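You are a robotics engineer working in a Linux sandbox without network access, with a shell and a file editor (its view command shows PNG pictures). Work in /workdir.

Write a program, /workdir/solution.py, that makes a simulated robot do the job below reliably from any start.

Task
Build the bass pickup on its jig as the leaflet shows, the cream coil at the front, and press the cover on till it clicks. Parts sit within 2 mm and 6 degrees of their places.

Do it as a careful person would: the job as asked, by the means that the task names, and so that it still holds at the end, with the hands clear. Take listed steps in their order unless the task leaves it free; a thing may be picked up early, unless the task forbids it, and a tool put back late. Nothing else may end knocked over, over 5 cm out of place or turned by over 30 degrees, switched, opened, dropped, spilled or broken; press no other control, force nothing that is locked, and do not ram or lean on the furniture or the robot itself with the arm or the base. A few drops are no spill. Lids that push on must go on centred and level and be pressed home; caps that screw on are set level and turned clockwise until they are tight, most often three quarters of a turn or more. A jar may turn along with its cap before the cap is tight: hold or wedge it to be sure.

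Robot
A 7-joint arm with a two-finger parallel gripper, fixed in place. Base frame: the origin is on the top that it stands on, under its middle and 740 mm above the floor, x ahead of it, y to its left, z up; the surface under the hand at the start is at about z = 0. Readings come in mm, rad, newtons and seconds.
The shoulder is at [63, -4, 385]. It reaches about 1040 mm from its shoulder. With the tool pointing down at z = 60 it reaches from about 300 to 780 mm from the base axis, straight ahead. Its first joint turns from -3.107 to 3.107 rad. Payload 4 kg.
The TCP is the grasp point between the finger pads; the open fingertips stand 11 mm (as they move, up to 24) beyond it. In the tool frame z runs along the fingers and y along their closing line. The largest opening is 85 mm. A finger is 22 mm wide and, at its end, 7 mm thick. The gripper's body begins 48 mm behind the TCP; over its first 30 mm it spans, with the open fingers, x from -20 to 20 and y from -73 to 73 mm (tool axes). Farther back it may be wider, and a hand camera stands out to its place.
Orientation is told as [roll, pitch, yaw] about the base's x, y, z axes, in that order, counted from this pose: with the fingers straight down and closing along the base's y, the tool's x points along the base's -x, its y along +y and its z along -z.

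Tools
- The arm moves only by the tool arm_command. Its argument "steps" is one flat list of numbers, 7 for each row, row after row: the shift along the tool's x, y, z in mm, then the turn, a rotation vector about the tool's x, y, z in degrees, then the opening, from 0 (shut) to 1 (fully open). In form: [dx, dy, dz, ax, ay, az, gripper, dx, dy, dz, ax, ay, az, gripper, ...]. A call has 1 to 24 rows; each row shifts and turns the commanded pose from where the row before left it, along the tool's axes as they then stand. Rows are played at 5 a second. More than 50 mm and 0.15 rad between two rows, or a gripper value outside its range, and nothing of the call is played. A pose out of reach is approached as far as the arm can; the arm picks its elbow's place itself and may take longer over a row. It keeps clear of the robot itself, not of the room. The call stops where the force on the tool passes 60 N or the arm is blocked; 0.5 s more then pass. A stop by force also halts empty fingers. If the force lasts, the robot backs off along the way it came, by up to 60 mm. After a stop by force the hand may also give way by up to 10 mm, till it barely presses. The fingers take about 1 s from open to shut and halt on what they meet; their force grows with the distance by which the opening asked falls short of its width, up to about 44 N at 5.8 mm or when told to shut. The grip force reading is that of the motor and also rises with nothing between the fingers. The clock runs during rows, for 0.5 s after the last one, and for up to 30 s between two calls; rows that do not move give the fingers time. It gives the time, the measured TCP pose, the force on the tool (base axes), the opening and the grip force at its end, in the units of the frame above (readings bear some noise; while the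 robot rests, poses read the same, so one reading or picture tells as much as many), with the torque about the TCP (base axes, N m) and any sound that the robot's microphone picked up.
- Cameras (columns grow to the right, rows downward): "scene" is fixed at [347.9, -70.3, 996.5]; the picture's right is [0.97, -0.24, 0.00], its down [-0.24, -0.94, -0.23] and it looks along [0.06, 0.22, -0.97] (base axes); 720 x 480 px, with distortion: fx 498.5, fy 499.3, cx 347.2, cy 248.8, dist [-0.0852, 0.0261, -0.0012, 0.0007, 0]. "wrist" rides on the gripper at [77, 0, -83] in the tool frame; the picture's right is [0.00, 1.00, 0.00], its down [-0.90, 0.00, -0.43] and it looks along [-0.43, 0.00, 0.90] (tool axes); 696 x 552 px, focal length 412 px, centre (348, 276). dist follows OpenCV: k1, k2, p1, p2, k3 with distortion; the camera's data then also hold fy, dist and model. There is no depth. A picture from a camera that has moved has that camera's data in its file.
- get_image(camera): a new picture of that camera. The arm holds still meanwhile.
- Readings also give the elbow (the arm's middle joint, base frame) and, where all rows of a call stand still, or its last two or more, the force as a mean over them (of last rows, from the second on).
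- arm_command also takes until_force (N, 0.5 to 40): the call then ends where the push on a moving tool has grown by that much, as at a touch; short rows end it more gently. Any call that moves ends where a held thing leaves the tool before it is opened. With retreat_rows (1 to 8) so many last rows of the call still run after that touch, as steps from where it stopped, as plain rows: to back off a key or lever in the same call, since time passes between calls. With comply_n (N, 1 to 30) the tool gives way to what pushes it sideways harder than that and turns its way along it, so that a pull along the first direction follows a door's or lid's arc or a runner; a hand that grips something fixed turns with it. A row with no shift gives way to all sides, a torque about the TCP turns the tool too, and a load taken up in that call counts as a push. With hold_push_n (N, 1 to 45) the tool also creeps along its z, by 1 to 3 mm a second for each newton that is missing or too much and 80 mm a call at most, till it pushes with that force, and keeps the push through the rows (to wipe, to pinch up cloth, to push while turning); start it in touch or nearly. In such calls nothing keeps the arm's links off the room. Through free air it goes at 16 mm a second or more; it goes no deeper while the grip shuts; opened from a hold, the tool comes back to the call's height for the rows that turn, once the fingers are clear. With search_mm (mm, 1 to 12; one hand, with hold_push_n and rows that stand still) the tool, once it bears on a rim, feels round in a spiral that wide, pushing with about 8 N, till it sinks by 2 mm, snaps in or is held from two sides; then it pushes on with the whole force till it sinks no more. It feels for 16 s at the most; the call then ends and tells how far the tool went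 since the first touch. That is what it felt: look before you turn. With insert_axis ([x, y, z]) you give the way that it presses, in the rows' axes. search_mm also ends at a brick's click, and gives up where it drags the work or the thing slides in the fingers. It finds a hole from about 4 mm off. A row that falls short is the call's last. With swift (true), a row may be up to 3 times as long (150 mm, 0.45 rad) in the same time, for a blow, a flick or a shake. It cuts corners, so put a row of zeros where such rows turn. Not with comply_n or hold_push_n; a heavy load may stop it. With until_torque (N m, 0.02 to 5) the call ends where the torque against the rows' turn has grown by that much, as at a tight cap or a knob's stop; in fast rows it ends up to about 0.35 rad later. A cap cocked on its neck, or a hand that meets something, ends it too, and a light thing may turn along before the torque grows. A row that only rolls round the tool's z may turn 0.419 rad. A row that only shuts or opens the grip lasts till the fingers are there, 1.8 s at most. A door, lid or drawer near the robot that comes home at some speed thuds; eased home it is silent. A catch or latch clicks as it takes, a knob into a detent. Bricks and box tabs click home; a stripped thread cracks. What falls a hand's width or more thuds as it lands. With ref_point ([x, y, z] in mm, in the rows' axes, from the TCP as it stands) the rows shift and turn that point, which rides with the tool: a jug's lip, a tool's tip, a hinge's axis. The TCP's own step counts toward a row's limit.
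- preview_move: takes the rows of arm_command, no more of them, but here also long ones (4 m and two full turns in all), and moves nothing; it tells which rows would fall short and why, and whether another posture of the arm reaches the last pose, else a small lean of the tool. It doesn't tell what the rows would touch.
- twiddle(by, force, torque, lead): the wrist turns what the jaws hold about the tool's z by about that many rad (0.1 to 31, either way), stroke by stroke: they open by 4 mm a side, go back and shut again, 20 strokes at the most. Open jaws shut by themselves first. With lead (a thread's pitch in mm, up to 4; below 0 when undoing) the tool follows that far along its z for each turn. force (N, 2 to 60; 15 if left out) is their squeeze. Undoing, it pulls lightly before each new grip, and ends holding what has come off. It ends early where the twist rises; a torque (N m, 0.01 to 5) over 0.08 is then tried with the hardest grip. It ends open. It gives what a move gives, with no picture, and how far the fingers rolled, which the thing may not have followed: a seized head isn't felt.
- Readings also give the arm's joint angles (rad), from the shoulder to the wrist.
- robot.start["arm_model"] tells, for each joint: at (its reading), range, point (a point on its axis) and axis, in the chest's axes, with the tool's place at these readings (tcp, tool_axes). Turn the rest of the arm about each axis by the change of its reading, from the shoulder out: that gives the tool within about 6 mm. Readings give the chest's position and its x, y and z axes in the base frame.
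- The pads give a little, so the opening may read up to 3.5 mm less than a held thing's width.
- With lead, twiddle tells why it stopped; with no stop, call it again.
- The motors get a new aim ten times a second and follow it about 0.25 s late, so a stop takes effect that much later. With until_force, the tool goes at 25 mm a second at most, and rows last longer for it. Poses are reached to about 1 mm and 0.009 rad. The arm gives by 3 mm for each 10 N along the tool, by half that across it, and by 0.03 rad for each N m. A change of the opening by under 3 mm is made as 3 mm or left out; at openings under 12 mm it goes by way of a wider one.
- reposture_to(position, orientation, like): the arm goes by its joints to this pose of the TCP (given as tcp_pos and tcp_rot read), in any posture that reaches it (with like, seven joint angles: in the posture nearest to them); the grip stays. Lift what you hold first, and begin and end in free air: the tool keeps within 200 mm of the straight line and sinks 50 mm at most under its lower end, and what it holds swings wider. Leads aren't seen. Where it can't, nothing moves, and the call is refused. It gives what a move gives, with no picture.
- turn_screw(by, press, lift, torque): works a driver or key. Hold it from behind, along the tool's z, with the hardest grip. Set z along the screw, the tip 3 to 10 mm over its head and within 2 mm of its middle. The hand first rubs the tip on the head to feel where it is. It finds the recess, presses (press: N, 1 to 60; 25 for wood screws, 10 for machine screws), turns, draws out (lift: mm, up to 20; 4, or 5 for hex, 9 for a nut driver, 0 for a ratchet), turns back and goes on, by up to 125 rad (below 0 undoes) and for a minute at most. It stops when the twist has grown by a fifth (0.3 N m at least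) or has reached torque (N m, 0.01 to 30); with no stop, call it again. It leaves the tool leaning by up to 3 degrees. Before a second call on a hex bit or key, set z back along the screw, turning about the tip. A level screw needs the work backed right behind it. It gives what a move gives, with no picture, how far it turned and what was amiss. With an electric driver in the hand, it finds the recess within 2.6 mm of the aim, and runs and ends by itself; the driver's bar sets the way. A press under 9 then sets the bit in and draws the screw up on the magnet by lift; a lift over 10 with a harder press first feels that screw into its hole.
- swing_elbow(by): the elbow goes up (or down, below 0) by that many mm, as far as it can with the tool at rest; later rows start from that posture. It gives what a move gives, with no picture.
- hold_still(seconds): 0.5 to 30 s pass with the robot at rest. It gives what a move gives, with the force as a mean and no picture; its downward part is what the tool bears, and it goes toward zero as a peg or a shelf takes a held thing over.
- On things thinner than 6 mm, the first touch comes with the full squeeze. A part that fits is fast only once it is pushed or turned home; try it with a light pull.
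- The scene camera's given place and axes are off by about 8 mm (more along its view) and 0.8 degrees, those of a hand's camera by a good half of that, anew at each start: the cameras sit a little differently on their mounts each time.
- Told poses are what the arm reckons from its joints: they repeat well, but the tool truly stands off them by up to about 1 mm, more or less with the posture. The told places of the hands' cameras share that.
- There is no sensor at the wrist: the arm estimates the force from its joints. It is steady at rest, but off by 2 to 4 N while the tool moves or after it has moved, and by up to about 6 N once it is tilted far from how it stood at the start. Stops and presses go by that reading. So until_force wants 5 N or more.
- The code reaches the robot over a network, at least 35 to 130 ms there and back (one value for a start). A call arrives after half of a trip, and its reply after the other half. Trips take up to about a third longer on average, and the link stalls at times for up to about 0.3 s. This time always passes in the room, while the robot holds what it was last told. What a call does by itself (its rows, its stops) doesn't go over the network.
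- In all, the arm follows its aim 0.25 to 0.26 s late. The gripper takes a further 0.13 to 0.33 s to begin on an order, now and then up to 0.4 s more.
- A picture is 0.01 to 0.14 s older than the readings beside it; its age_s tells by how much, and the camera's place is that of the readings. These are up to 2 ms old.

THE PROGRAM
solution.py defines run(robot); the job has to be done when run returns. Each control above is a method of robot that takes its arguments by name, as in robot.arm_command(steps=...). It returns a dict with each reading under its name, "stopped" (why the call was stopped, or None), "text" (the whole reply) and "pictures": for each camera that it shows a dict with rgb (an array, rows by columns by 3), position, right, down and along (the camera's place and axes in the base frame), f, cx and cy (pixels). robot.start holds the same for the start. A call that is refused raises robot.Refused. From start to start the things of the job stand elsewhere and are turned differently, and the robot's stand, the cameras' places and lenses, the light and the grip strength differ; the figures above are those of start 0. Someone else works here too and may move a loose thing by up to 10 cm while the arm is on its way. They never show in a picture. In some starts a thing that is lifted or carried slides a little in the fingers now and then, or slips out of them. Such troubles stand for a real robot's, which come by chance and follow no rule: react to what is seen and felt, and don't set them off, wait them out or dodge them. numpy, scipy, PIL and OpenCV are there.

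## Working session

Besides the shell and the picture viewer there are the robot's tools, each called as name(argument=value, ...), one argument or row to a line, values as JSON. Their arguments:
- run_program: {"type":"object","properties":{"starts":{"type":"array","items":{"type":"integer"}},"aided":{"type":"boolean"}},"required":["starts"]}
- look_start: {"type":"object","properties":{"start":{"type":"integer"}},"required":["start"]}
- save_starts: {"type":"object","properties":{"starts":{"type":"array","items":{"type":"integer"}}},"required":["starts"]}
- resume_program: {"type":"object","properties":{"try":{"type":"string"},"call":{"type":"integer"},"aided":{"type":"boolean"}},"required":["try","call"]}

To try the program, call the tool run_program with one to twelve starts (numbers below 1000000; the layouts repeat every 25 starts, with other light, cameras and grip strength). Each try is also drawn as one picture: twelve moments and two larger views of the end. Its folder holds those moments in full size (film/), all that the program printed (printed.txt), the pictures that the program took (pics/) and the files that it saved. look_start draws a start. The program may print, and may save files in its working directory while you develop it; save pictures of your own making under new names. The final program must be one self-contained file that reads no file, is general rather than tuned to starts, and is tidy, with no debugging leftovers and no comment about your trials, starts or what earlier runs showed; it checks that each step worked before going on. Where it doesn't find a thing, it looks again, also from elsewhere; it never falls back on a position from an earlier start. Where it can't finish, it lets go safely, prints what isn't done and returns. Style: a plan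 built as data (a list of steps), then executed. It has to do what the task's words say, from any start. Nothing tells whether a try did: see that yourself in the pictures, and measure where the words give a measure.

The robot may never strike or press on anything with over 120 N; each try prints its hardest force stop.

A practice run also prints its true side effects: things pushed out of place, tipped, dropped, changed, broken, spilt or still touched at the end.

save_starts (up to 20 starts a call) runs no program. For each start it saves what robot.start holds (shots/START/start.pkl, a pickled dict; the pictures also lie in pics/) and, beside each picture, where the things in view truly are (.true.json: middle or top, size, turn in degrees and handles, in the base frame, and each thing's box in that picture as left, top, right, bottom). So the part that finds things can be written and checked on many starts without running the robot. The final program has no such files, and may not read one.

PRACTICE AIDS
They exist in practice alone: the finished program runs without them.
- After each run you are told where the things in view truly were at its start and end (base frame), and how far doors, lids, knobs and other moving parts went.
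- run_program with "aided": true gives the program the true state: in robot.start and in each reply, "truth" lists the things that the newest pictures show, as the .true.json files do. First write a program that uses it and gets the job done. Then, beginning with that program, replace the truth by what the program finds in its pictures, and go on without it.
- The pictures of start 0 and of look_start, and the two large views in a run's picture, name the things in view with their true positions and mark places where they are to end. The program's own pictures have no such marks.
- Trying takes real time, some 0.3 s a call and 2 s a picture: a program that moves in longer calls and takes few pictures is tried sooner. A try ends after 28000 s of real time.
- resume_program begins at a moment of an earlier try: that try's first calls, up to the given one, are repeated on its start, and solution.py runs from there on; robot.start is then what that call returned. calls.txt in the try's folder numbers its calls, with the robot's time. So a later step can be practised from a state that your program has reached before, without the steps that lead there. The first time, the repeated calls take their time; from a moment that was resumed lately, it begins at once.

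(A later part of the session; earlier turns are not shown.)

```bash
cd /workdir; cat dev/grasp.py dev/job.py
```

```text
# ---------------------------------------------------------------- choosing a grasp

Grip = namedtuple("Grip", "tip width cost yaw pitches skews final rights",
                  defaults=(0, (0, 8, -8, 16, -16, 24, -24, 32, -32, 40, -40, 48, -48), (0,), True, None))
Grip.__doc__ = """A way to hold a thing, in the thing's frame.

tip: the middle of the fingertips. yaw: the closing line's turn from y. pitches: how far the hand may lean about that
line. skews: how far it may come turned, to let the closing fingers swing the thing round. final: firm enough to fit
the thing with. rights: the kind and frame that the thing gets when it is stood up. Angles are in degrees.
"""
Grasp = namedtuple("Grasp", "tool held kind width opening direct")
SKEWS = (0, 14, -14, 26, -26, 38, -38)


def across(width, tip, offsets, cost=0.0, **more):
    return [Grip((x, 0, tip), width, cost + 0.12 * abs(x), **more) for x in offsets]


ALONG = (0, 8, -8, 16, -16, 24, -24)
GRIPS = {
    "base plate": across(54.7, -3.0, ALONG) + across(54.7, 0.2, ALONG, 1) + across(50, 3.4, ALONG, 9, final=False)
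    + [Grip((39.5 * s, 0, 8), 25.9, 8, skews=SKEWS[:3], final=False) for s in SIDES]
    + [Grip((39.5 * s, ROW * t, 8), 2.6, 10, yaw, final=False) for s, t in QUARTERS for yaw in range(40, 141, 10)],
    "bar": across(10, 4.5, ALONG, skews=SKEWS),
    "spacer": across(4.9, 5.8, ALONG, skews=SKEWS),
    "cream coil": across(22.6, 2.5, ALONG, skews=SKEWS) + across(22.6, 7.0, ALONG, 3),
    "black coil": across(22.6, 7.7, ALONG) + across(22.6, 2.0, ALONG, skews=SKEWS, final=False),
    "pole piece": [Grip((0, 0, tip), 9.5, cost, yaw) for tip, cost in ((13.5, 0), (17, 4)) for yaw in range(0, 180, 10)],
    "lying pole piece": [Grip((6.0 * s, 0, 0.6), 9.5, 0, pitches=(55 * s, 45 * s, 35 * s), final=False,
                              rights=("pole piece", Pose((-11.5 * s, 0, 4.75), turn([0, s * math.pi / 2, 0]))))
                         for s in SIDES] + across(9.5, 1.0, (0, 6, -6), 20, skews=SKEWS, final=False),
    "cover": across(54.6, 7.0, ALONG, skews=SKEWS[:5]) + across(54.6, 16.0, ALONG, 5)
    + [Grip((44.6 * s, 0, 10), 4.2, 10, 90, skews=SKEWS[:5], final=False) for s in SIDES],
}


def tool_on(grip, pitch, flip):
    """The tool's pose in the thing's frame; when the hand leans, the lower corner of its fingertips keeps the height."""
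    rot = turn_z(rad(grip.yaw)) @ turn([0, rad(pitch), 0]) @ turn_z(flip) @ DOWN
    corner = min(7.0, abs(pitch) / 4)
    anchor = (-math.copysign(corner, rot[2, 0]), 0, tip_reach(grip.width))
    return Pose(grip.tip - rot @ anchor + UP * (11 - corner) * math.sin(rad(abs(pitch))), rot)


def backed_off(tool, distance):
    return tool @ Pose((0, 0, -distance))


def lifted(tool):
    """The two poses by which a grasped thing leaves its place: straight up, then back along the fingers."""
    return [tool.raised(28), backed_off(tool.raised(28), 30)]


def grasp_options(thing):
    """All grasps of a thing that its grips allow, the most promising first, each with the room to keep round it."""
    options = []
    for grip in GRIPS.get(thing.kind.name, ()):
        for pitch, skew, flip in itertools.product(grip.pitches, grip.skews, (0, math.pi)):
            tool = thing.pose @ flat(*grip.tip[:2], 0, rad(skew)) @ flat(-grip.tip[0], -grip.tip[1]) @ tool_on(grip, pitch, flip)
            direct = grip.final and not skew and abs(pitch) <= 16
            cost = grip.cost + 12 * (not direct) + 0.2 * abs(skew) + abs(polar(tool)[5] + math.pi) \
                + (0 if grip.rights else 0.2 * abs(pitch) + 4 * tool.tilt)
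            name, frame = grip.rights or (thing.kind.name, Pose())
            held = tool_on(grip, pitch, flip).inv() @ frame
            span = grip.width / math.cos(rad(skew)) + 22 * abs(math.tan(rad(skew)))
            for gap, margin, more_cost in ((6.0, 4.0, 0), (3.5, 2.0, 2), (2.0, 0.7, 7)):
                opening = max(12.5, round(span + 2 * gap))
                if opening <= FULL_OPENING:
                    options.append((cost + more_cost, margin, skew, Grasp(tool, held, KINDS[name], grip.width, opening, direct)))
    return sorted(options, key=lambda option: option[0])


def choose_grasp(bench, thing):
    """The best free grasp and no blockers; or else None and the parts that stand in the way of a good one."""
    blockers = []
    for _, margin, skew, grasp in grasp_options(thing):
        tool = grasp.tool
        fingers = tool(finger_skin(grasp.width, grasp.opening))
        if fingers[:, 2].min() < bench.jig.pos[2] - 1.0 or any(
                np.linalg.norm(move.pos) < 6 and np.linalg.norm(rotvec(move.rot)) < 0.12
                for move in (tool.inv() @ failed for failed in thing.failed_grasps)):
            continue
        if not all(bench.allows(pose, grasp.opening) for pose in [tool, backed_off(tool, 55)] + lifted(tool)):
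            continue
        hit = bench.hits(fingers, margin, thing) + bench.hits(tool(hand_skin(round(grasp.opening))), 8, thing)
        if skew:
            hit += bench.hits((tool @ grasp.held)(skin_of(thing.shape.boxes, 4.0)) + UP, 0.5, thing)
        if not hit:
            return (grasp, []) if grasp.direct or not blockers else (None, blockers)
        if grasp.direct and not blockers and all(other.kind.name in GRIPS and other in bench.loose for other in hit):
            blockers = hit
    return None, blockers


def burdens(bench, thing):
    """The parts that lie on a thing or stand in it."""
    def rests_on(other):
        points = thing.pose.inv()(other.pose(skin_of(other.shape.boxes, 3.0)))
        above = points[points[:, 2] > thing.shape.boxes[0, 1, 2] + 1] * (1, 1, 0) + (0, 0, 0.5)
        return inside(thing.shape.boxes, above).any()
    return [other for other in bench.loose if other is not thing and other.kind.name in GRIPS and rests_on(other)]


def free_place(bench, kind, held, width, near):
    """A level pose on the table, with room round it and in easy reach, where the held thing can be set down."""
    spots = [bench.jig((u, v, 0)) for u in range(-200, 301, 20) for v in range(-200, 161, 20)]
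    outline = skin_of(kind.shape.boxes, 6.0) * (1, 1, 0.1)
    for room in (34, 22, 12):
        for spot in sorted(spots, key=lambda spot: np.linalg.norm(spot - near)):
            if not 400 < np.linalg.norm(spot[:2] - AXIS) < 620:
                continue
            for yaw in (0, 180, 30, -30, 150, -150, 60, -60, 120, -120, 90, -90):
                pose = flat(*spot, azimuth(spot) + rad(yaw))
                tool = pose @ held.inv()
                if not bench.on_station(pose(outline), 50).all() or bench.hits(pose(outline), room):
                    continue
                if abs(polar(tool)[5] + math.pi) < 1.6 and all(bench.allows(one, width + 12) for one in [tool] + lifted(tool)) \
                        and not bench.hits(tool(np.vstack([finger_skin(width, width + 12), hand_skin(round(width) + 12)])), 6):
                    return pose
    return None


# ---------------------------------------------------------------- the job

Step = namedtuple("Step", "text part base seat entry let_go push")
Step.__doc__ = """One part to fit: its seat in the frame of the part it goes on, the height over the seat at which it
first meets that part, the height at which the fingers must let go, and the force that presses it home."""

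PLAN = [
    Step("base plate onto the jig's pins", "base plate", "jig", flat(0, 0, JIG_TOP), 9.5, 0, 10),
    Step("ceramic bar into the middle channel", "bar", "base plate", flat(0, 0, 3), 3, 0, 10),
    Step("spacer into the front channel", "spacer", "base plate", flat(0, -20.9, 3), 3, 0, 8),
    Step("spacer into the back channel", "spacer", "base plate", flat(0, 20.9, 3), 3, 0, 8),
    Step("cream coil onto the front posts", "cream coil", "base plate", flat(0, -ROW, 13), 6, 0, 12),
    Step("black coil onto the back posts", "black coil", "base plate", flat(0, ROW, 13), 6, 3.4, 12),
    *(Step(f"pole piece into hole {k + 1} of the {coil}", "pole piece", coil, flat(x, 0, -10), 21, 10.5, 12)
      for coil in ("cream coil", "black coil") for k, x in enumerate(HOLES)),
    Step("cover on till it clicks", "cover", "base plate", flat(0, 0, 3), 23, 0, 35),
]

CARRY = 58.0
IN_HAND = np.array([2.0, 0.3, 1.5, 0.006, 0.06, 0.008])
SETTLED = np.array([0.7, 0.7, 0.5, 0.002, 0.002, 0.008])
NUDGES = [(0, 0)] * 3 + [(r * math.cos(a), r * math.sin(a)) for r, n in ((0.45, 4), (0.85, 8)) for a in np.arange(n) * 2 * math.pi / n]


def facing(pose, frame):
    """Of a pose and its half turn, the one that points the way of the frame."""
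    return pose if pose.rot[:, 0] @ frame.rot[:, 0] > 0 else pose @ flat(0, 0, 0, math.pi)


class Builder:
    def __init__(self, robot):
        self.robot = robot
        self.arm = Arm(robot)
        self.bench = Bench()
        self.held = None
        self.empty_spots = []

    # ---- getting about

    def travel(self, goal):
        arm = self.arm
        hanging = tip_reach(arm.width) if self.held is None else 42.0
        height = OVER_ALL if self.bench.leaflet is None else CARRY + hanging
        rows = self.bench.route(arm.aim, goal, arm.joints[6], max(arm.opening, arm.width), height)
        if rows is None:
            raise Setback("no free way for the arm")
        if not arm.play(rows + [goal]):
            raise Setback("the arm was stopped on its way")
        arm.raise_elbow()

    def view_of(self, target, distance, twist=-180, lean=0):
        """A list with a picture of the target, or an empty one if the camera cannot get there."""
        tool = self.bench.viewpoint(target, distance, rad(twist), rad(lean))
        try:
            if tool is not None:
                self.travel(tool)
                return [self.arm.look()]
        except Setback as setback:
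            trace('view_of', setback)  #dbg
            pass
        return []

    # ---- looking round

    def find_jig(self):
        """Finds the jig from high up: where the scene camera suggests it, and failing that all round the arm."""
        scene = View(self.robot.get_image(camera="scene")["pictures"]["scene"])
        guesses = [pose.pos for _, pose in Chart([scene], flat(200, 0), 700, 850, 2.5).search(JIG, keep=2, apart=60)]
        guesses += [from_polar(rad(bearing), 500, 0, 0, 0, 0).pos for bearing in range(-120, 121, 30)]
        for guess in guesses:
            views = self.view_of(guess, 410)
            for score, jig in Chart(views, flat(*guess[:2]), 260, 260, 1.5).search(JIG, yaws=60):
                if score > 0.6:
                    return jig, views
        raise Setback("the jig is not in sight")

    def learn_bench(self):
        """Finds the jig, its front and the leaflet, calibrates the wrist camera on the jig, and lists the parts."""
        bench = self.bench
        jig, views = self.find_jig()
        jig = fit(JIG, jig, views)[0]
        if print_on(views[0], jig, 1) > print_on(views[0], jig, -1):
            jig = jig @ flat(0, 0, 0, math.pi)
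        views += self.view_of(jig((0, 150, 0)), 410)
        ground = jig(np.mgrid[-250:300:10, -150:170:10, 0:1].reshape(3, -1).T)
        bench.hue = np.median(tint_of(sample(views[0].image, views[0].project(ground[views[0].shows(ground)])[None]))[0], 0)[:2]
        feet = Chart(views, flat(*jig((30, 215, 0))[:2], 0, jig.yaw), 200, 70, 1.5).search(LEAFLET_FOOT, yaws=120)
        if not feet:
            raise Setback("the leaflet is not in sight")
        bench.jig, bench.leaflet = jig, facing(feet[0][1], jig)
        for twist, lean in ((-270, 0), (-225, 22), (-180, 0), (-135, -15), (-90, 0)):
            views += self.view_of(jig((0, 0, 20)), 190, twist, lean)
        wide = self.survey_views()
        jig, self.arm.mount, score = calibrate(jig, [view for view in views + wide if view.shows(jig.pos[None])[0]])
        trace('jig', pp(jig), score, 'mount', pp(self.arm.mount), 'leaflet', pp(jig.inv() @ bench.leaflet), print_on(views[0], jig, 1), print_on(views[0], jig, -1))  #dbg
        if score < 0.5:
            raise Setback("the pictures of the jig do not agree")
        for view in wide:
            view.camera = view.told @ self.arm.mount
        bench.jig = flat(*jig.pos, jig.yaw)
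        bench.built = [Thing(Kind("jig", JIG, WOOD), jig)]
        self.take_stock(wide)

    def survey_views(self, shift=0.0):
        rows = (-165, -15, 135)
        return [view for k, u in enumerate((-220, -70, 80, 230)) for v in rows[::1 if k % 2 else -1]
                for view in self.view_of(self.bench.jig((u + shift, v + shift / 2, 0)), 290)]

    def take_stock(self, views, centre=None, radius=np.inf):
        """Lists the loose things anew: all of them, or those within a radius of a centre."""
        bench = self.bench
        frame = flat(*(bench.jig((0, -30, 0)) if centre is None else centre)[:2], 0, bench.jig.yaw)

        def wanted(pos):
            return np.linalg.norm((pos - frame.pos)[:2]) < radius and bench.on_station(pos * (1, 1, 0), 3)[0] \
                and bench.jig.inv()(pos)[0] > STATION_LEFT - 40 and all(np.linalg.norm(pos - spot) > 4 for spot in self.empty_spots)

        bench.loose = [thing for thing in bench.loose if not wanted(thing.pose.pos)]
        chart = Chart(views, frame, min(400, radius + 60), min(270, radius + 60), 1.5)
        bench.loose += find_things(chart, bench.hue, bench.things, wanted)
        for t in bench.loose: trace('   stock', t.kind.name, '%.2f' % t.score, pp(t.pose))  #dbg

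    def look_round(self, centre):
        views = [view for s, t in ((1, 1), (1, -1), (-1, -1), (-1, 1)) for view in self.view_of(centre + (60 * s, 60 * t, 0), 260)]
        self.take_stock(views, centre, 150)

    # ---- handling

    def pick(self, thing, depth=0):
        """Takes a loose thing up, first setting aside the parts that are in the way."""
        arm, bench = self.arm, self.bench
        arm.grip(FULL_OPENING)
        looked = False
        for _ in range(6):
            grasp, blockers = choose_grasp(bench, thing)
            blockers = burdens(bench, thing) or blockers
            if blockers and depth < 2:
                trace('blocked by', blockers[0].kind.name)  #dbg
                self.pick(blockers[0], depth + 1)
                self.set_aside()
                looked = False
            elif grasp is None:
                thing.failed_grasps.clear()
                raise Setback(f"no way to grasp the {thing.kind.name}")
            elif looked and np.linalg.norm(backed_off(grasp.tool, 55).pos - arm.aim.pos) < 30:
                return self.take(thing, grasp)
            else:
                self.travel(backed_off(grasp.tool, 55))
                self.confirm(thing)
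                looked = True
        raise Setback(f"the way to the {thing.kind.name} does not come free")

    def confirm(self, thing):
        seen = find_again(thing, self.arm.look(), self.bench.hue, self.bench.besides(thing))
        if seen is None:
            self.bench.loose.remove(thing)
            self.look_round(thing.pose.pos)
            raise Setback(f"the {thing.kind.name} is not where it was")
        thing.pose = facing(seen.pose, thing.pose)

    def take(self, thing, grasp):
        arm = self.arm
        trace('take', thing.kind.name, 'tool', pp(grasp.tool @ Pose(rot=DOWN)), 'held', pp(grasp.held), grasp.width, grasp.opening, grasp.direct, polar(grasp.tool))  #dbg
        arm.grip(grasp.opening)
        self.travel(backed_off(grasp.tool, 55))
        arm.play(line(arm.aim, backed_off(grasp.tool, 30)) + [backed_off(grasp.tool, 30)])
        goal = grasp.tool.shifted(arm.aim.pos - arm.pose.pos)
        arrived = arm.play(line(arm.aim, goal, 4.0) + [goal], until_force=9)
        trace('  at', arm.pose.pos - grasp.tool.pos, arm.force, arm.width)  #dbg
        if np.linalg.norm(arm.pose.pos - grasp.tool.pos) < 2.5:
            arm.grip(0)
            trace('  shut', arm.pose.pos - grasp.tool.pos, arm.force, arm.width, arm.reply['grasp_force'])  #dbg
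            if max(0.5, grasp.width - 5.5) < arm.width < grasp.width + 3:
                self.bench.loose.remove(thing)
                self.held = Thing(grasp.kind, arm.pose.inv() @ grasp.tool @ grasp.held)
                self.grasp = grasp
                up, away = lifted(arm.aim)
                if not arm.play(line(arm.aim, up, 7.0) + line(up, away, 15.0)):
                    raise Setback(f"the {thing.kind.name} did not come up")
                return
            arm.grip(grasp.opening)
        thing.failed_grasps.append(grasp.tool)
        arm.play(line(arm.aim, backed_off(arm.aim, 55), 15.0))
        raise Setback(f"the fingers missed the {thing.kind.name}")

    def measure_held(self, view):
        """Corrects where the held thing sits in the fingers."""
        held = self.held
        pose, score = fit(held.shape, view.tool @ held.pose, [view], IN_HAND, (), (12, 7, 4, 2.5, 1.5))
        trace('  held', pp(held.pose.inv() @ view.tool.inv() @ pose), '%.2f' % score)  #dbg
        held.pose = view.tool.inv() @ pose
        return score

    def let_go(self, spare):
        arm = self.arm
        thing = Thing(self.held.kind, arm.pose @ self.held.pose)
        self.held = None
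        arm.grip(self.grasp.width + spare)
        arm.play(line(arm.aim, arm.aim.raised(12), 4.0) + line(arm.aim.raised(12), backed_off(arm.aim.raised(12), 40), 20.0))
        return thing

    def set_aside(self):
        """Puts the held thing down, level, on a free part of the table."""
        arm, held = self.arm, self.held
        self.measure_held(arm.look())
        place = free_place(self.bench, held.kind, held.pose, self.grasp.width, arm.pose.pos * (1, 1, 0))
        if place is None:
            raise Setback("no free place on the table")
        trace('aside', pp(place))  #dbg
        tool = place @ held.pose.inv()
        self.travel(tool.raised(12))
        arm.play(line(arm.aim, tool.raised(-2.5), 1.5), until_force=5)
        trace('  down', arm.pose.pos - tool.pos, arm.force)  #dbg
        thing = self.let_go(10)
        thing.pose = flat(*thing.pose.pos[:2], place.pos[2], thing.pose.yaw)
        self.bench.loose.append(thing)
        arm.grip(FULL_OPENING)
        return thing

    # ---- fitting

    def base_of(self, step):
        return next(thing for thing in self.bench.built if thing.kind.name == step.base)

    def tool_for(self, seat):
        """The tool pose that puts the held part on its seat, the better way round."""
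        held = self.held
        if held.shape is POLE:
            seat = seat @ flat(0, 0, 0, (held.pose.inv() @ Pose(rot=DOWN)).yaw * -1)
        tools = [seat @ flat(0, 0, 0, yaw) @ held.pose.inv() for yaw in (0, math.pi)]
        return min(tools, key=lambda tool: abs(polar(tool)[5] + math.pi))

    def aim_at(self, step):
        """Hovers over the seat and measures both the held part and what it goes on, in one picture."""
        arm, base = self.arm, self.base_of(step)
        self.travel(self.tool_for(base.pose @ step.seat).raised(step.entry + 6))
        view = arm.look()
        self.measure_held(view)
        in_view = Thing(self.held.kind, view.tool @ self.held.pose)
        pose, score = fit(base.shape, base.pose, [view], SETTLED, self.bench.besides(base) + [in_view], (4, 2.5, 1.5))
        trace('  base', pp(base.pose.inv() @ pose), '%.2f' % score)  #dbg
        return self.tool_for(pose @ step.seat)

    def insert(self, step, tool):
        """Lowers the held part with a light force; where it meets an edge, lifts it and tries a little to the side."""
        arm = self.arm
        floor = max(step.let_go, 0.0)
        height, errors = step.entry + 1.5, []
        for level in (4.5, 3.0):
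            arm.play([tool.raised(step.entry + level)] * 2)
            errors.append(np.r_[arm.aim.pos - arm.pose.pos, rotvec(arm.aim.rot @ arm.pose.rot.T)])
        aim = tool.nudged(np.mean(errors, 0))
        trace('  bias', np.mean(errors, 0)[:3], np.degrees(np.mean(errors, 0)[3:]))  #dbg
        for nudge in NUDGES:
            shifted = aim.shifted(self.bench.jig.rot @ (*nudge, 0))
            arm.play([shifted.raised(height)] * 2)
            e0 = tool.inv() @ arm.pose  #dbg
            f0 = arm.force  #dbg
            arm.play(line(arm.aim, shifted.raised(floor - (1.5 if floor == 0 else 0)), 1.5), until_force=6)
            height = arm.pose.pos[2] - tool.pos[2]
            trace('  peck', np.round(nudge, 2), 'from', e0.pos, 'to', pp(tool.inv() @ arm.pose), 'F', arm.force - f0, arm.reply['stopped'])  #dbg
            if height < floor + 1.2:
                return True
            height += 2.0
        return False

    def do_step(self, step):
        arm, bench = self.arm, self.bench
        trace('STEP', step.text)  #dbg
        parts = [thing for thing in bench.loose if thing.kind.part == step.part]
        thing = min(parts, key=lambda thing: np.linalg.norm(thing.pose.pos - bench.jig.pos))
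        for _ in range(4):
            self.pick(thing)
            if self.grasp.direct:
                break
            thing = self.set_aside()
        ok = self.insert(step, self.aim_at(step))
        if step.part == 'cover':
            for k in range(6):
                arm.play([arm.aim.raised(-2)] * 2)
                trace('  push', arm.pose.pos, arm.force, arm.reply['text'][-100:])
        thing = self.let_go(4.5)
        base = self.base_of(step)
        seat = base.pose @ step.seat
        arm.grip(FULL_OPENING)
        view = arm.look()
        pose, score = fit(thing.shape, seat, [view], np.array([1, 1, 1, .02, .02, .02]), bench.built)
        trace('  seated', pp(seat.inv() @ pose), '%.2f' % score)  #dbg
        thing.pose = pose if thing.shape in (PLATE, COIL) else seat
        bench.built.append(thing)


def print_on(view, jig, side):
    """How much print shows on the strip of the jig's board on one side of its block."""
    points = jig(np.mgrid[30:42:1.0, -48:48:0.7, 11.4:12].reshape(3, 12, -1).T[..., [1, 0, 2]] * (1, side, 1))
    return np.abs(np.diff(tint_of(sample(view.image, view.project(points)))[..., 2], axis=0)).mean()


def run(robot):
    builder = Builder(robot)
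    try:
        builder.learn_bench()
        for step in PLAN:
            builder.do_step(step)
    except Exception:
        import traceback
        trace(traceback.format_exc())
    pickle.dump(LOG, open('log.pkl', 'wb'))
```

```bash
cd /workdir; cat dev/vis0.py dev/shapes.py dev/vis1.py
```

```text
# ---------------------------------------------------------------- outlines

def stroke(a, b, facing=UP, pitch=2.5):
    """Edge samples along a straight line; each row is point, tangent and the side it is seen from."""
    a, b = np.array(a, float), np.array(b, float)
    n = max(1, int(np.linalg.norm(b - a) / pitch) - 1)
    s = (np.arange(n)[:, None] + 1) / (n + 1)
    return np.hstack([a + (b - a) * s, np.tile(np.r_[unit(b - a), facing], (n, 1))])


def ring(x, y, z, radius, start=0.0, sweep=2 * math.pi, side=0, pitch=2.0):
    """Edge samples along a level arc, seen from above, from outside (side 1) or from inside (-1)."""
    n = max(10, int(abs(sweep) * radius / pitch))
    t = start + sweep * (np.arange(n) + 0.5) / n
    out = np.stack([np.cos(t), np.sin(t), 0 * t], 1)
    return np.hstack([[x, y, z] + radius * out, np.cross(UP, out), side * out if side else np.tile(UP, (n, 1))])


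def rectangle(hx, hy, z, side=0, x=0.0, y=0.0, pitch=2.5):
    corners = [(x + hx, y - hy, z), (x + hx, y + hy, z), (x - hx, y + hy, z), (x - hx, y - hy, z)]
    outward = [(1, 0, 0), (0, 1, 0), (-1, 0, 0), (0, -1, 0)]
    return np.vstack([stroke(corners[k], corners[(k + 1) % 4], np.multiply(outward[k], side) if side else UP, pitch)
                      for k in range(4)])


def oval(half, radius, z, side=0):
    return np.vstack([edge for s in (1, -1) for edge in (
        ring(s * half, 0, z, radius, -s * math.pi / 2, math.pi, side),
        stroke((-half, s * radius, z), (half, s * radius, z), (0, s * side, 0) if side else UP))])


class Shape:
    """Edges to look for, upright rods (x, y, radius, foot, top) and solid boxes (low and high corner)."""

    def __init__(self, edges, boxes=(), rods=()):
        self.edges = np.vstack(edges)
        self.boxes = np.array(boxes, float).reshape(-1, 2, 3)
        self.rods = rods

    def seen_from(self, eye, every=False):
        """Points and tangents of the edges that face an eye given in the shape's own frame."""
        rows = [self.edges]
        for x, y, radius, foot, top in self.rods:
            toward = eye[:2] - (x, y)
            span = math.acos(min(1.0, radius / np.linalg.norm(toward)))
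            for s in (span, -span):
                angle = math.atan2(toward[1], toward[0]) + s
                px, py = x + radius * math.cos(angle), y + radius * math.sin(angle)
                rows.append(stroke((px, py, foot), (px, py, top), np.r_[unit(toward), 0], 1.5))
        rows = np.vstack(rows)
        faces = np.sum(unit(eye - rows[:, :3]) * rows[:, 6:], 1) > 0.15
        return (rows[:, :3], rows[:, 3:6], faces) if every else (rows[faces, :3], rows[faces, 3:6])


def hidden_by(boxes, points, eye):
    """Which points lie behind one of the boxes, all given in one frame."""
    ray = eye - points
    ray = np.where(np.abs(ray) < 1e-6, 1e-6, ray)
    t = (boxes[:, :, None, :] - points) / ray
    near, far = t.min(1).max(2), t.max(1).min(2)
    return ((near < far) & (far > 0.004) & (near < 1)).any(0)


def sample(image, uv):
    return cv2.remap(image, np.asarray(uv, np.float32), None, cv2.INTER_LINEAR)


class View:
    """A picture with its camera; `width` is the opening for a picture from the wrist."""

    def __init__(self, picture, width=None, mount=Pose()):
        self.told = Pose(picture["position"], Rotation.from_matrix(
            np.array([picture["right"], picture["down"], picture["along"]]).T).as_matrix())
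        self.tool = self.told @ CAMERA.inv()
        self.camera = self.told @ mount
        self.focal = np.array([picture["f"], picture.get("fy", picture["f"])])
        self.centre = np.array([picture["cx"], picture["cy"]]) - 0.5
        self.dist = picture.get("dist")
        self.rgb = picture["rgb"]
        self.image = cv2.GaussianBlur(self.rgb.astype(np.float32), (0, 0), 0.8)
        self.noise = max(0.25, float(np.median(np.linalg.norm(self.image[::3, 2:] - self.image[::3, :-2], axis=2))) / 2)
        self.clear = np.zeros(self.rgb.shape[:2], np.uint8)
        self.clear[4:-4, 4:-4] = 1
        if width is not None:
            stand = np.minimum(STAND_BOXES, (np.inf, np.inf, 230.0))
            own = np.zeros_like(self.clear)
            for corners in self.project(np.vstack([self.tool(corners_of(finger_boxes(width))), corners_of(stand)])):
                cv2.fillConvexPoly(own, cv2.convexHull(np.round(corners).astype(np.int32)), 1)
            self.clear[cv2.dilate(own, np.ones((7, 7), np.uint8)) > 0] = 0

    def project(self, points):
        local = (points - self.camera.pos) @ self.camera.rot
        xy = local[..., :2] / np.maximum(local[..., 2:], 5.0)
        if self.dist is not None:
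            k1, k2, p1, p2, k3 = self.dist
            x, y = np.clip(xy[..., 0], -1.3, 1.3), np.clip(xy[..., 1], -1.3, 1.3)
            r2 = x * x + y * y
            gain = 1 + r2 * (k1 + r2 * (k2 + r2 * k3))
            xy = np.stack([x * gain + 2 * p1 * x * y + p2 * (r2 + 2 * x * x),
                           y * gain + p1 * (r2 + 2 * y * y) + 2 * p2 * x * y], -1)
        return xy * self.focal + self.centre

    def rays(self, uv):
        xy = (np.asarray(uv, float) - self.centre) / self.focal
        return unit(np.concatenate([xy, np.ones_like(xy[..., :1])], -1) @ self.camera.rot.T)

    def on_plane(self, uv, z):
        ray = self.rays(uv)
        return self.camera.pos + ray * (z - self.camera.pos[2]) / np.minimum(ray[..., 2:], -1e-3)

    def shows(self, points):
        u, v = np.round(self.project(points)).astype(int).T
        rows, columns = self.clear.shape
        return self.clear[np.clip(v, 0, rows - 1), np.clip(u, 0, columns - 1)] > 0

    def edges_near(self, points, tangents, reach):
        """For each point: the image normal, how far along it the best edge lies, and that edge's clarity (0 to 1)."""
        uv = self.project(points)
        along = unit(self.project(points + 0.2 * tangents) - uv)
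        normal = along[:, ::-1] * (1, -1)
        offsets = np.arange(-math.ceil(reach) - 1.5, math.ceil(reach) + 1.6, 0.5)
        profile = sum(sample(self.image, (uv + s * along)[:, None] + offsets[:, None] * normal[:, None])
                      for s in (-1.8, 0.0, 1.8)) / 3
        slope = np.linalg.norm(profile[:, 3:] - profile[:, :-3], axis=2) / 1.5 / self.noise
        offsets = (offsets[3:] + offsets[:-3]) / 2
        before, here, after = slope[:, :-2], slope[:, 1:-1], slope[:, 2:]
        clarity = np.where((here >= before) & (here > after), here ** 2 / (here ** 2 + 9), 0)
        best = np.argmax(clarity * here ** 0.3 * np.exp(-0.5 * (offsets[1:-1] / reach) ** 2), 1)
        k = np.arange(len(uv))
        bend = np.minimum(before[k, best] - 2 * here[k, best] + after[k, best], -1e-6)
        shift = offsets[1:-1][best] + np.clip(0.25 * (before[k, best] - after[k, best]) / bend, -0.3, 0.3)
        return normal, shift, clarity[k, best]


# ---------------------------------------------------------------- the things, in mm, each about the middle of its foot

HOLES = (-28.5, -9.5, 9.5, 28.5)
ROW = 11.65
JIG_TOP = 25.6


def slab(hx, hy, top, *more_edges):
    return Shape([rectangle(hx, hy, top), rectangle(hx, hy, 0.0, 1), *more_edges], [block(hx, hy, top)])


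JIG = Shape([rectangle(79.8, 47.8, 11.4), rectangle(62.7, 18.7, JIG_TOP), rectangle(62.7, 18.7, 11.4, 1)]
            + [ring(56 * s, 0, 35.0, 1.17) for s in SIDES],
            [block(79.8, 47.8, 11.4), block(62.7, 18.7, JIG_TOP)] + [block(1.8, 1.8, 34.5, x=56 * s) for s in SIDES],
            [(56 * s, 0, 2.52, JIG_TOP, 32.5) for s in SIDES])

PLATE = Shape([rectangle(47.5, 27.3, 2.7), rectangle(47.5, 27.3, 0.0, 1), rectangle(44.0, 25.0, 5.9),
               rectangle(41.08, 5.38, 5.9), rectangle(41.08, 5.38, 2.95, -1)]
              + [rectangle(41.08, 3.0, 5.9, y=20.9 * s) for s in SIDES]
              + [ring(56 * s, 0, 2.95, 2.72) for s in SIDES]
              + [stroke((63 * s, -8, 2.95), (63 * s, 8, 2.95), pitch=1.5) for s in SIDES]
              + [stroke((48 * s, 8.04 * t, 2.95), (63 * s, 8.04 * t, 2.95), pitch=1.5) for s, t in QUARTERS]
              + [ring(x, ROW * s, 5.9, 4.97) for x in HOLES for s in SIDES],
              [block(47.5, 27.3, 2.7), block(63, 8, 2.7), block(43.8, 24.8, 2.9)]
              + [block(43.8, 6.2, 5.7, y=ROW * s) for s in SIDES]
              + [block(1.3, 1.3, 19, x=39.5 * s, y=ROW * t) for s, t in QUARTERS],
              [(39.5 * s, ROW * t, 1.29, 6.0, 16.0) for s, t in QUARTERS])

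COIL = Shape([oval(32.55, 11.3, 11.0)] + [ring(x, 0, 11.0, 4.8) for x in HOLES]
             + [ring(39.5 * s, 0, 11.0, 1.53) for s in SIDES],
             [block(35, 11.2, 10.9), block(40, 8.3, 10.9), block(43.2, 3.7, 10.9)])

COVER = Shape([rectangle(46.7, 27.3, 23.0), rectangle(42.5, 21.9, 23.0), rectangle(46.7, 27.3, 0.0, 1)],
              [block(46.6, 2.6, 22.9, y=24.6 * s) for s in SIDES] + [block(2.0, 27.2, 22.9, x=44.6 * s) for s in SIDES])

POLE = Shape([ring(0, 0, 23.0, 4.45, pitch=1.2), ring(0, 0, 0.3, 4.75, side=1, pitch=1.2)],
             [block(4.4, 1.8, 22.9), block(1.8, 4.4, 22.9), block(3.3, 3.3, 22.9)], [(0, 0, 4.75, 0.0, 22.5)])
LYING_POLE = Shape([rectangle(11.5, 4.75, 4.75, pitch=1.5)], [block(11.4, 4.6, 9.4)])

BAR = slab(40.5, 4.95, 10.0)
SPACER = slab(40.4, 2.42, 10.0)
FLAT_SPACER = slab(40.4, 4.95, 4.9)
SLOTTED_BLOCK = slab(52, 46, 12.0, rectangle(41, 5.5, 12.0))
POLE_BLOCK = slab(64, 34, 16.0)
PLATE_BLOCK = slab(50, 18, 16.0)
TRAY = slab(62.5, 52.5, 22.0)
LEAFLET_FOOT = Shape([stroke((-190, 0, 1), (190, 0, 1))])


# ---------------------------------------------------------------- searching pictures

LEVEL = 3.0


class Chart:
    """A level grid of cells about a frame, on which a set of pictures is laid out."""

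    def __init__(self, views, frame, half_x, half_y, cell):
        self.frame, self.cell = frame, cell
        x, y = np.meshgrid(np.arange(-half_x, half_x, cell), np.arange(-half_y, half_y, cell))
        self.ground = frame(np.dstack([x, y, 0 * x]))
        self.size = x.shape
        self.padded = [cv2.getOptimalDFTSize(n + int(90 / cell)) for n in self.size]
        self.views = views
        self.spectra = {}

    def blend(self, z, layer_of):
        """The mean, over the pictures as they would lie at height z, of a layer made from each; steep views count most."""
        total, weights = 0.0, np.full(self.size, 1e-3, np.float32)
        points = (self.ground + (0, 0, z)).astype(np.float32)
        for view in self.views:
            uv = view.project(points).astype(np.float32)
            seen = cv2.erode(cv2.remap(view.clear, uv, None, cv2.INTER_NEAREST), None) > 0
            if seen.any():
                weight = seen * np.clip(unit(view.camera.pos - points)[..., 2] - 0.35, 0, 1) ** 2
                total = total + weight * layer_of(view, sample(view.image, uv), seen)
                weights += weight
        return total / weights

    @staticmethod
    def edge_layer(view, image, seen):
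        """Edges as complex numbers of twice their direction, near 1 in size where they are clear."""
        gx, gy = cv2.Sobel(image, -1, 1, 0), cv2.Sobel(image, -1, 0, 1)
        xx, yy, xy = (np.einsum("ijk,ijk->ij", a, b) for a, b in ((gx, gx), (gy, gy), (gx, gy)))
        return (yy - xx - 2j * xy) / (xx + yy + 12 * np.median((xx + yy)[seen]) + 1)

    def spectrum(self, level):
        if level not in self.spectra:
            field = np.zeros(self.size) + self.blend(level * LEVEL, self.edge_layer)
            self.spectra[level] = fft.fft2(field.astype(np.complex64), self.padded)
        return self.spectra[level]

    def search(self, shape, heights=(0.0,), yaws=45, keep=1, apart=10.0):
        """Scores and level poses, with the foot at one of the heights, at which the shape's top edges are best seen."""
        edges = shape.edges[shape.edges[:, 8] > 0.5]
        levels = np.round(edges[:, 2] / LEVEL).astype(int)
        best, best_yaw, best_z = np.zeros((3,) + self.size)
        for yaw in np.arange(yaws) * math.pi / yaws:
            place = (edges[:, 0] + 1j * edges[:, 1]) * np.exp(1j * yaw) / self.cell
            cells = np.round([place.imag, place.real]).astype(int)
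            doubled = ((edges[:, 3] + 1j * edges[:, 4]) * np.exp(1j * yaw)) ** 2 / len(edges)
            patterns = {}
            for level in set(levels):
                pattern = np.zeros(self.padded, np.complex64)
                np.add.at(pattern, tuple(cells[:, levels == level]), doubled[levels == level])
                patterns[level] = fft.fft2(pattern).conj()
            for z in heights:
                product = sum(self.spectrum(level + round(z / LEVEL)) * pattern for level, pattern in patterns.items())
                score = fft.ifft2(product).real[:self.size[0], :self.size[1]]
                better = score > best
                best[better], best_yaw[better], best_z[better] = score[better], yaw, z
        peaks = np.argwhere((best == ndimage.maximum_filter(best, int(2 * apart / self.cell) | 1)) & (best > 0.05))
        return [(best[cell], flat(*self.ground[cell][:2], best_z[cell], self.frame.yaw + best_yaw[cell]))
                for cell in sorted(map(tuple, peaks), key=lambda cell: -best[cell])[:keep]]
```

```bash
cd /workdir; cat dev/fit.py dev/find.py
```

```text
def in_sight(view, points, things):
    seen = view.shows(points)
    for thing in things:
        into = thing.pose.inv()
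        if np.linalg.norm(into(points[0])) < 220:
            seen &= ~hidden_by(thing.shape.boxes, into(points), into(view.camera.pos))
    return seen


def match(view, shape, pose, others, reach):
    """Compares the edges of a shape with a picture.

    Gives, for each edge point in sight, how its place in the picture changes with the shape's pose (6 columns)
    and with the camera's (6 more), how far off it is in pixels, and how clear the edge is.
    """
    eye = pose.inv()(view.camera.pos)
    local, tangents = shape.seen_from(eye)
    points = pose(local)
    seen = ~hidden_by(shape.boxes, local, eye) & in_sight(view, points, others) if len(local) else np.zeros(0, bool)
    if not seen.any():
        return np.zeros((0, 12)), np.zeros(0), np.zeros(0)
    normal, miss, clarity = view.edges_near(points[seen], tangents[seen] @ pose.rot.T, reach)
    ahead = view.camera.inv()(points[seen])
    gain = np.c_[normal, -np.sum(normal * ahead[:, :2], 1) / ahead[:, 2]] * view.focal[0] / ahead[:, 2:]
    own = gain @ view.camera.rot.T @ pose.rot
    return np.c_[own, np.cross(local[seen], own), -gain, -np.cross(ahead, gain)], miss, clarity


def solve(matches, reach, slack, strayed):
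    """The step that best explains the matches, with outliers played down, and how well they then agree (0 to 1)."""
    slopes, miss, clarity = map(np.concatenate, zip(*matches))
    slopes, stiffness = slopes[:, :len(slack)], 1 / np.square(slack)
    step = np.zeros(len(slack))
    for scale in np.geomspace(reach, 0.3 * reach, 5):
        weight = clarity / (1 + ((miss - slopes @ step) / scale) ** 2) ** 2 / scale ** 2 / 4
        step = np.linalg.solve(slopes.T * weight @ slopes + np.diag(stiffness),
                               slopes.T @ (weight * miss) - stiffness * strayed)
    return step, np.sum(clarity * np.exp(-((miss - slopes @ step) / 0.9) ** 2)) / (len(miss) + 5)


def stepped(pose, step):
    return pose @ Pose(step[:3], turn(step[3:6]))


ON_TABLE = np.array([20, 20, 0.6, 0.002, 0.002, 0.3])
LEVEL_REST = np.array([20, 20, 2.0, 0.002, 0.002, 0.3])
ANYHOW = np.array([20, 20, 10, 0.3, 0.3, 0.3])


def fit(shape, pose, views, slack=ON_TABLE, others=(), reaches=(7, 4, 2.5, 1.5)):
    """Moves a pose till the shape's edges lie on those in the pictures; slack limits each of its six freedoms."""
    strayed, score = np.zeros(6), 0.0
    for reach in reaches:
        step, score = solve([match(view, shape, pose, others, reach) for view in views], reach, slack, strayed)
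        pose, strayed = stepped(pose, step), strayed + step
    return pose, score


def best_fit(shape, guesses, *args):
    return max((fit(shape, guess, *args) for guess in guesses), key=lambda result: result[1])


def calibrate(jig, views):
    """Finds the jig's pose together with the way the wrist camera sits on its mount."""
    slack = np.array([30, 30, 1.0, 0.002, 0.002, 0.2, 6, 6, 6, 0.012, 0.012, 0.012])
    mount, strayed = Pose(), np.zeros(12)
    for reach in (20, 14, 9, 6, 4, 2.5, 1.5, 1.5):
        step, score = solve([match(view, JIG, jig, (), reach) for view in views], reach, slack, strayed)
        jig, mount, strayed = stepped(jig, step), stepped(mount, step[6:]), strayed + step
        for view in views:
            view.camera = view.told @ mount
    return jig, mount, score


# ---------------------------------------------------------------- telling things apart

class Kind:
    """One way a thing may lie: its shape, its tint against the table's, and the heights at which to seek it."""

    def __init__(self, name, shape, tint, count=1, heights=(0,), least=0.5, part=None):
        self.name, self.shape, self.tint, self.count, self.heights, self.least = name, shape, tint, count, heights, least
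        self.part = part or name


class Thing:
    def __init__(self, kind, pose, score=1.0):
        self.kind, self.shape, self.pose, self.score = kind, kind.shape, pose, score
        self.failed_grasps = []


WOOD, MAPLE, STEEL, BRASS = (0.25, 0.37, 0.25), (0.16, 0.29, 0.55), (0.06, 0.08, np.nan), (0.24, 0.68, np.nan)
ANY_REST = (0, 9, 12, 15)
KINDS = {kind.name: kind for kind in (
    Kind("base plate", PLATE, BRASS, least=0.35),
    Kind("cover", COVER, STEEL),
    Kind("cream coil", COIL, (0.10, 0.22, 0.5), heights=ANY_REST, least=0.35),
    Kind("black coil", COIL, (0.07, 0.05, -0.65), heights=ANY_REST, least=0.35),
    Kind("slotted block", SLOTTED_BLOCK, WOOD, least=0.4),
    Kind("pole block", POLE_BLOCK, WOOD, least=0.4),
    Kind("plate block", PLATE_BLOCK, WOOD, least=0.35),
    Kind("tray", TRAY, (0.87, 0.09, -0.2), least=0.2),
    Kind("bar", BAR, (0.04, 0.02, -0.45), heights=ANY_REST, least=0.4),
    Kind("spacer", SPACER, MAPLE, count=2, heights=ANY_REST),
    Kind("pole piece", POLE, STEEL, count=8, heights=ANY_REST, least=0.38),
    Kind("lying pole piece", LYING_POLE, (0.06, 0.08, 0.6), count=8, heights=ANY_REST, least=0.4, part="pole piece"),
    Kind("flat spacer", FLAT_SPACER, MAPLE, count=2, heights=ANY_REST, least=0.6, part="spacer"))}


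def tint_of(rgb):
    """Colour as the logarithms of red over green, green over blue, and brightness."""
    logs = np.log(rgb + 6)
    return np.stack([logs[..., 0] - logs[..., 1], logs[..., 1] - logs[..., 2], logs.mean(-1)], -1)


def table_tint(view, hue):
    """The table's tint in this picture: the hue is the camera's own, the brightness changes with the exposure."""
    tints = tint_of(view.image[::6, ::6][view.clear[::6, ::6] > 0])
    off = np.linalg.norm(tints[:, :2] - hue, axis=1)
    return np.r_[hue, np.median(tints[off <= max(0.035, np.quantile(off, 0.03)), 2])]


def top_points(shape):
    """Points spread over the top faces of a shape."""
    shares = np.array([(x, y, 1) for x in np.linspace(0.1, 0.9, 7) for y in (0.25, 0.5, 0.75)])
    return np.vstack([low + shares * (high - low) for low, high in shape.boxes])


def nearest_views(views, pose, count=4):
    showing = [view for view in views if view.shows(pose.pos[None])[0]]
    return sorted(showing, key=lambda view: np.linalg.norm(view.camera.pos - pose.pos))[:count]


def tint_fits(thing, views, hue, others):
    points = thing.pose(top_points(thing.shape))
    tints = [tint_of(sample(view.image, view.project(points[seen])[None]))[0] - table_tint(view, hue)
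             for view in views for seen in [in_sight(view, points, others)] if seen.any()]
    return bool(tints) and np.nansum(((np.median(np.vstack(tints), 0) - thing.kind.tint) / (0.1, 0.15, 0.5)) ** 2) < 1


def overlaps(thing, other):
    points = other.pose.inv()(thing.pose(top_points(thing.shape) * (1, 1, 0.7)))
    return inside(other.shape.boxes, points, 1.5).mean() > 0.2


def seek_plate(kind, chart, hue, others):
    """The plate may lean on something: fits it to the brass-coloured patch from a range of tilts."""
    def brass(view, image, seen):
        return tint_of(image)[..., 1] - hue[1] > 0.5
    patches = ndimage.label(ndimage.gaussian_filter(chart.blend(10.0, brass) + np.zeros(chart.size), 2) > 0.4)[0]
    sizes = np.bincount(patches.ravel())[1:] * chart.cell ** 2
    for label in np.flatnonzero((sizes > 2000) & (sizes < 12000)):
        points = chart.ground[patches == label + 1, :2]
        x, y = np.linalg.eigh(np.cov(points.T))[1][:, 1]
        middle = flat(*points.mean(0), 0, math.atan2(y, x))
        views = nearest_views(chart.views, middle)
        tilts = [(0, 0), (14, 0), (-14, 0), (0, 22), (0, -22)] + [(12 * s, 16 * t) for s, t in QUARTERS]
        guesses = [middle @ Pose((0, 0, 12 if any(tilt) else 4), turn(np.radians([tilt[1], tilt[0], 0]))) for tilt in tilts]
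        if views:
            pose, score = best_fit(PLATE, guesses, views, ANYHOW, others, (14, 10, 7, 5, 4, 2.5, 1.5))
            shifted = [pose @ flat(dx, dy) for dx, dy in ((0, 0), (7, 0), (-7, 0), (15, 0), (-15, 0), (0, 4), (0, -4))]
            yield Thing(kind, *best_fit(PLATE, shifted, views, ANYHOW, others))


def seek_level(kind, chart, others, plausible, heights=None):
    for score, guess in chart.search(kind.shape, heights or kind.heights, 1 if kind.shape is POLE else 45, 120, 6.0):
        if score > 0.6 * kind.least and plausible(Thing(kind, guess)):
            views = nearest_views(chart.views, guess)
            pose, agreement = fit(kind.shape, guess, views, LEVEL_REST, others, (4, 2.5, 1.5))
            yield Thing(kind, pose, (score + agreement) / 2)


def find_things(chart, hue, known, wanted):
    """The things that a chart's pictures show besides the known ones, at places that are wanted."""
    things = list(known)

    def plausible(thing):
        return wanted(thing.pose.pos) and not any(overlaps(thing, other) for other in things) \
            and tint_fits(thing, nearest_views(chart.views, thing.pose), hue, things)

    def missing(kind):
        return sum(thing.kind.part == kind.part for thing in things) < kind.count

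    for part in dict.fromkeys(kind.part for kind in KINDS.values()):
        seen = [thing for kind in KINDS.values() if kind.part == part and missing(kind)
                for thing in (seek_plate(kind, chart, hue, things) if kind.shape is PLATE
                              else seek_level(kind, chart, things, plausible))]
        for thing in sorted(seen, key=lambda thing: thing.kind.least - thing.score):
            if missing(thing.kind) and thing.score > thing.kind.least and plausible(thing):
                things.append(thing)
    return things[len(known):]


def find_again(thing, view, hue, others):
    """The thing as a close picture shows it at or near the place where it was, or None."""
    def plausible(seen):
        return np.linalg.norm(seen.pose.pos - thing.pose.pos) < 12 and tint_fits(seen, [view], hue, others)

    seen = [Thing(thing.kind, *fit(thing.shape, thing.pose, [view], ANYHOW if thing.shape is PLATE else LEVEL_REST, others))]
    if thing.shape is not PLATE:
        chart = Chart([view], flat(*thing.pose.pos[:2]), 66, 66, 0.8)
        seen = list(seek_level(thing.kind, chart, others, plausible, (thing.pose.pos[2],)))
    trace('again', thing.kind.name, [(round(s.score, 2), pp(s.pose), plausible(s)) for s in sorted(seen, key=lambda s: -s.score)[:2]])  #dbg
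    return max((one for one in seen if one.score > thing.kind.least and plausible(one)), key=lambda one: one.score, default=None)
```

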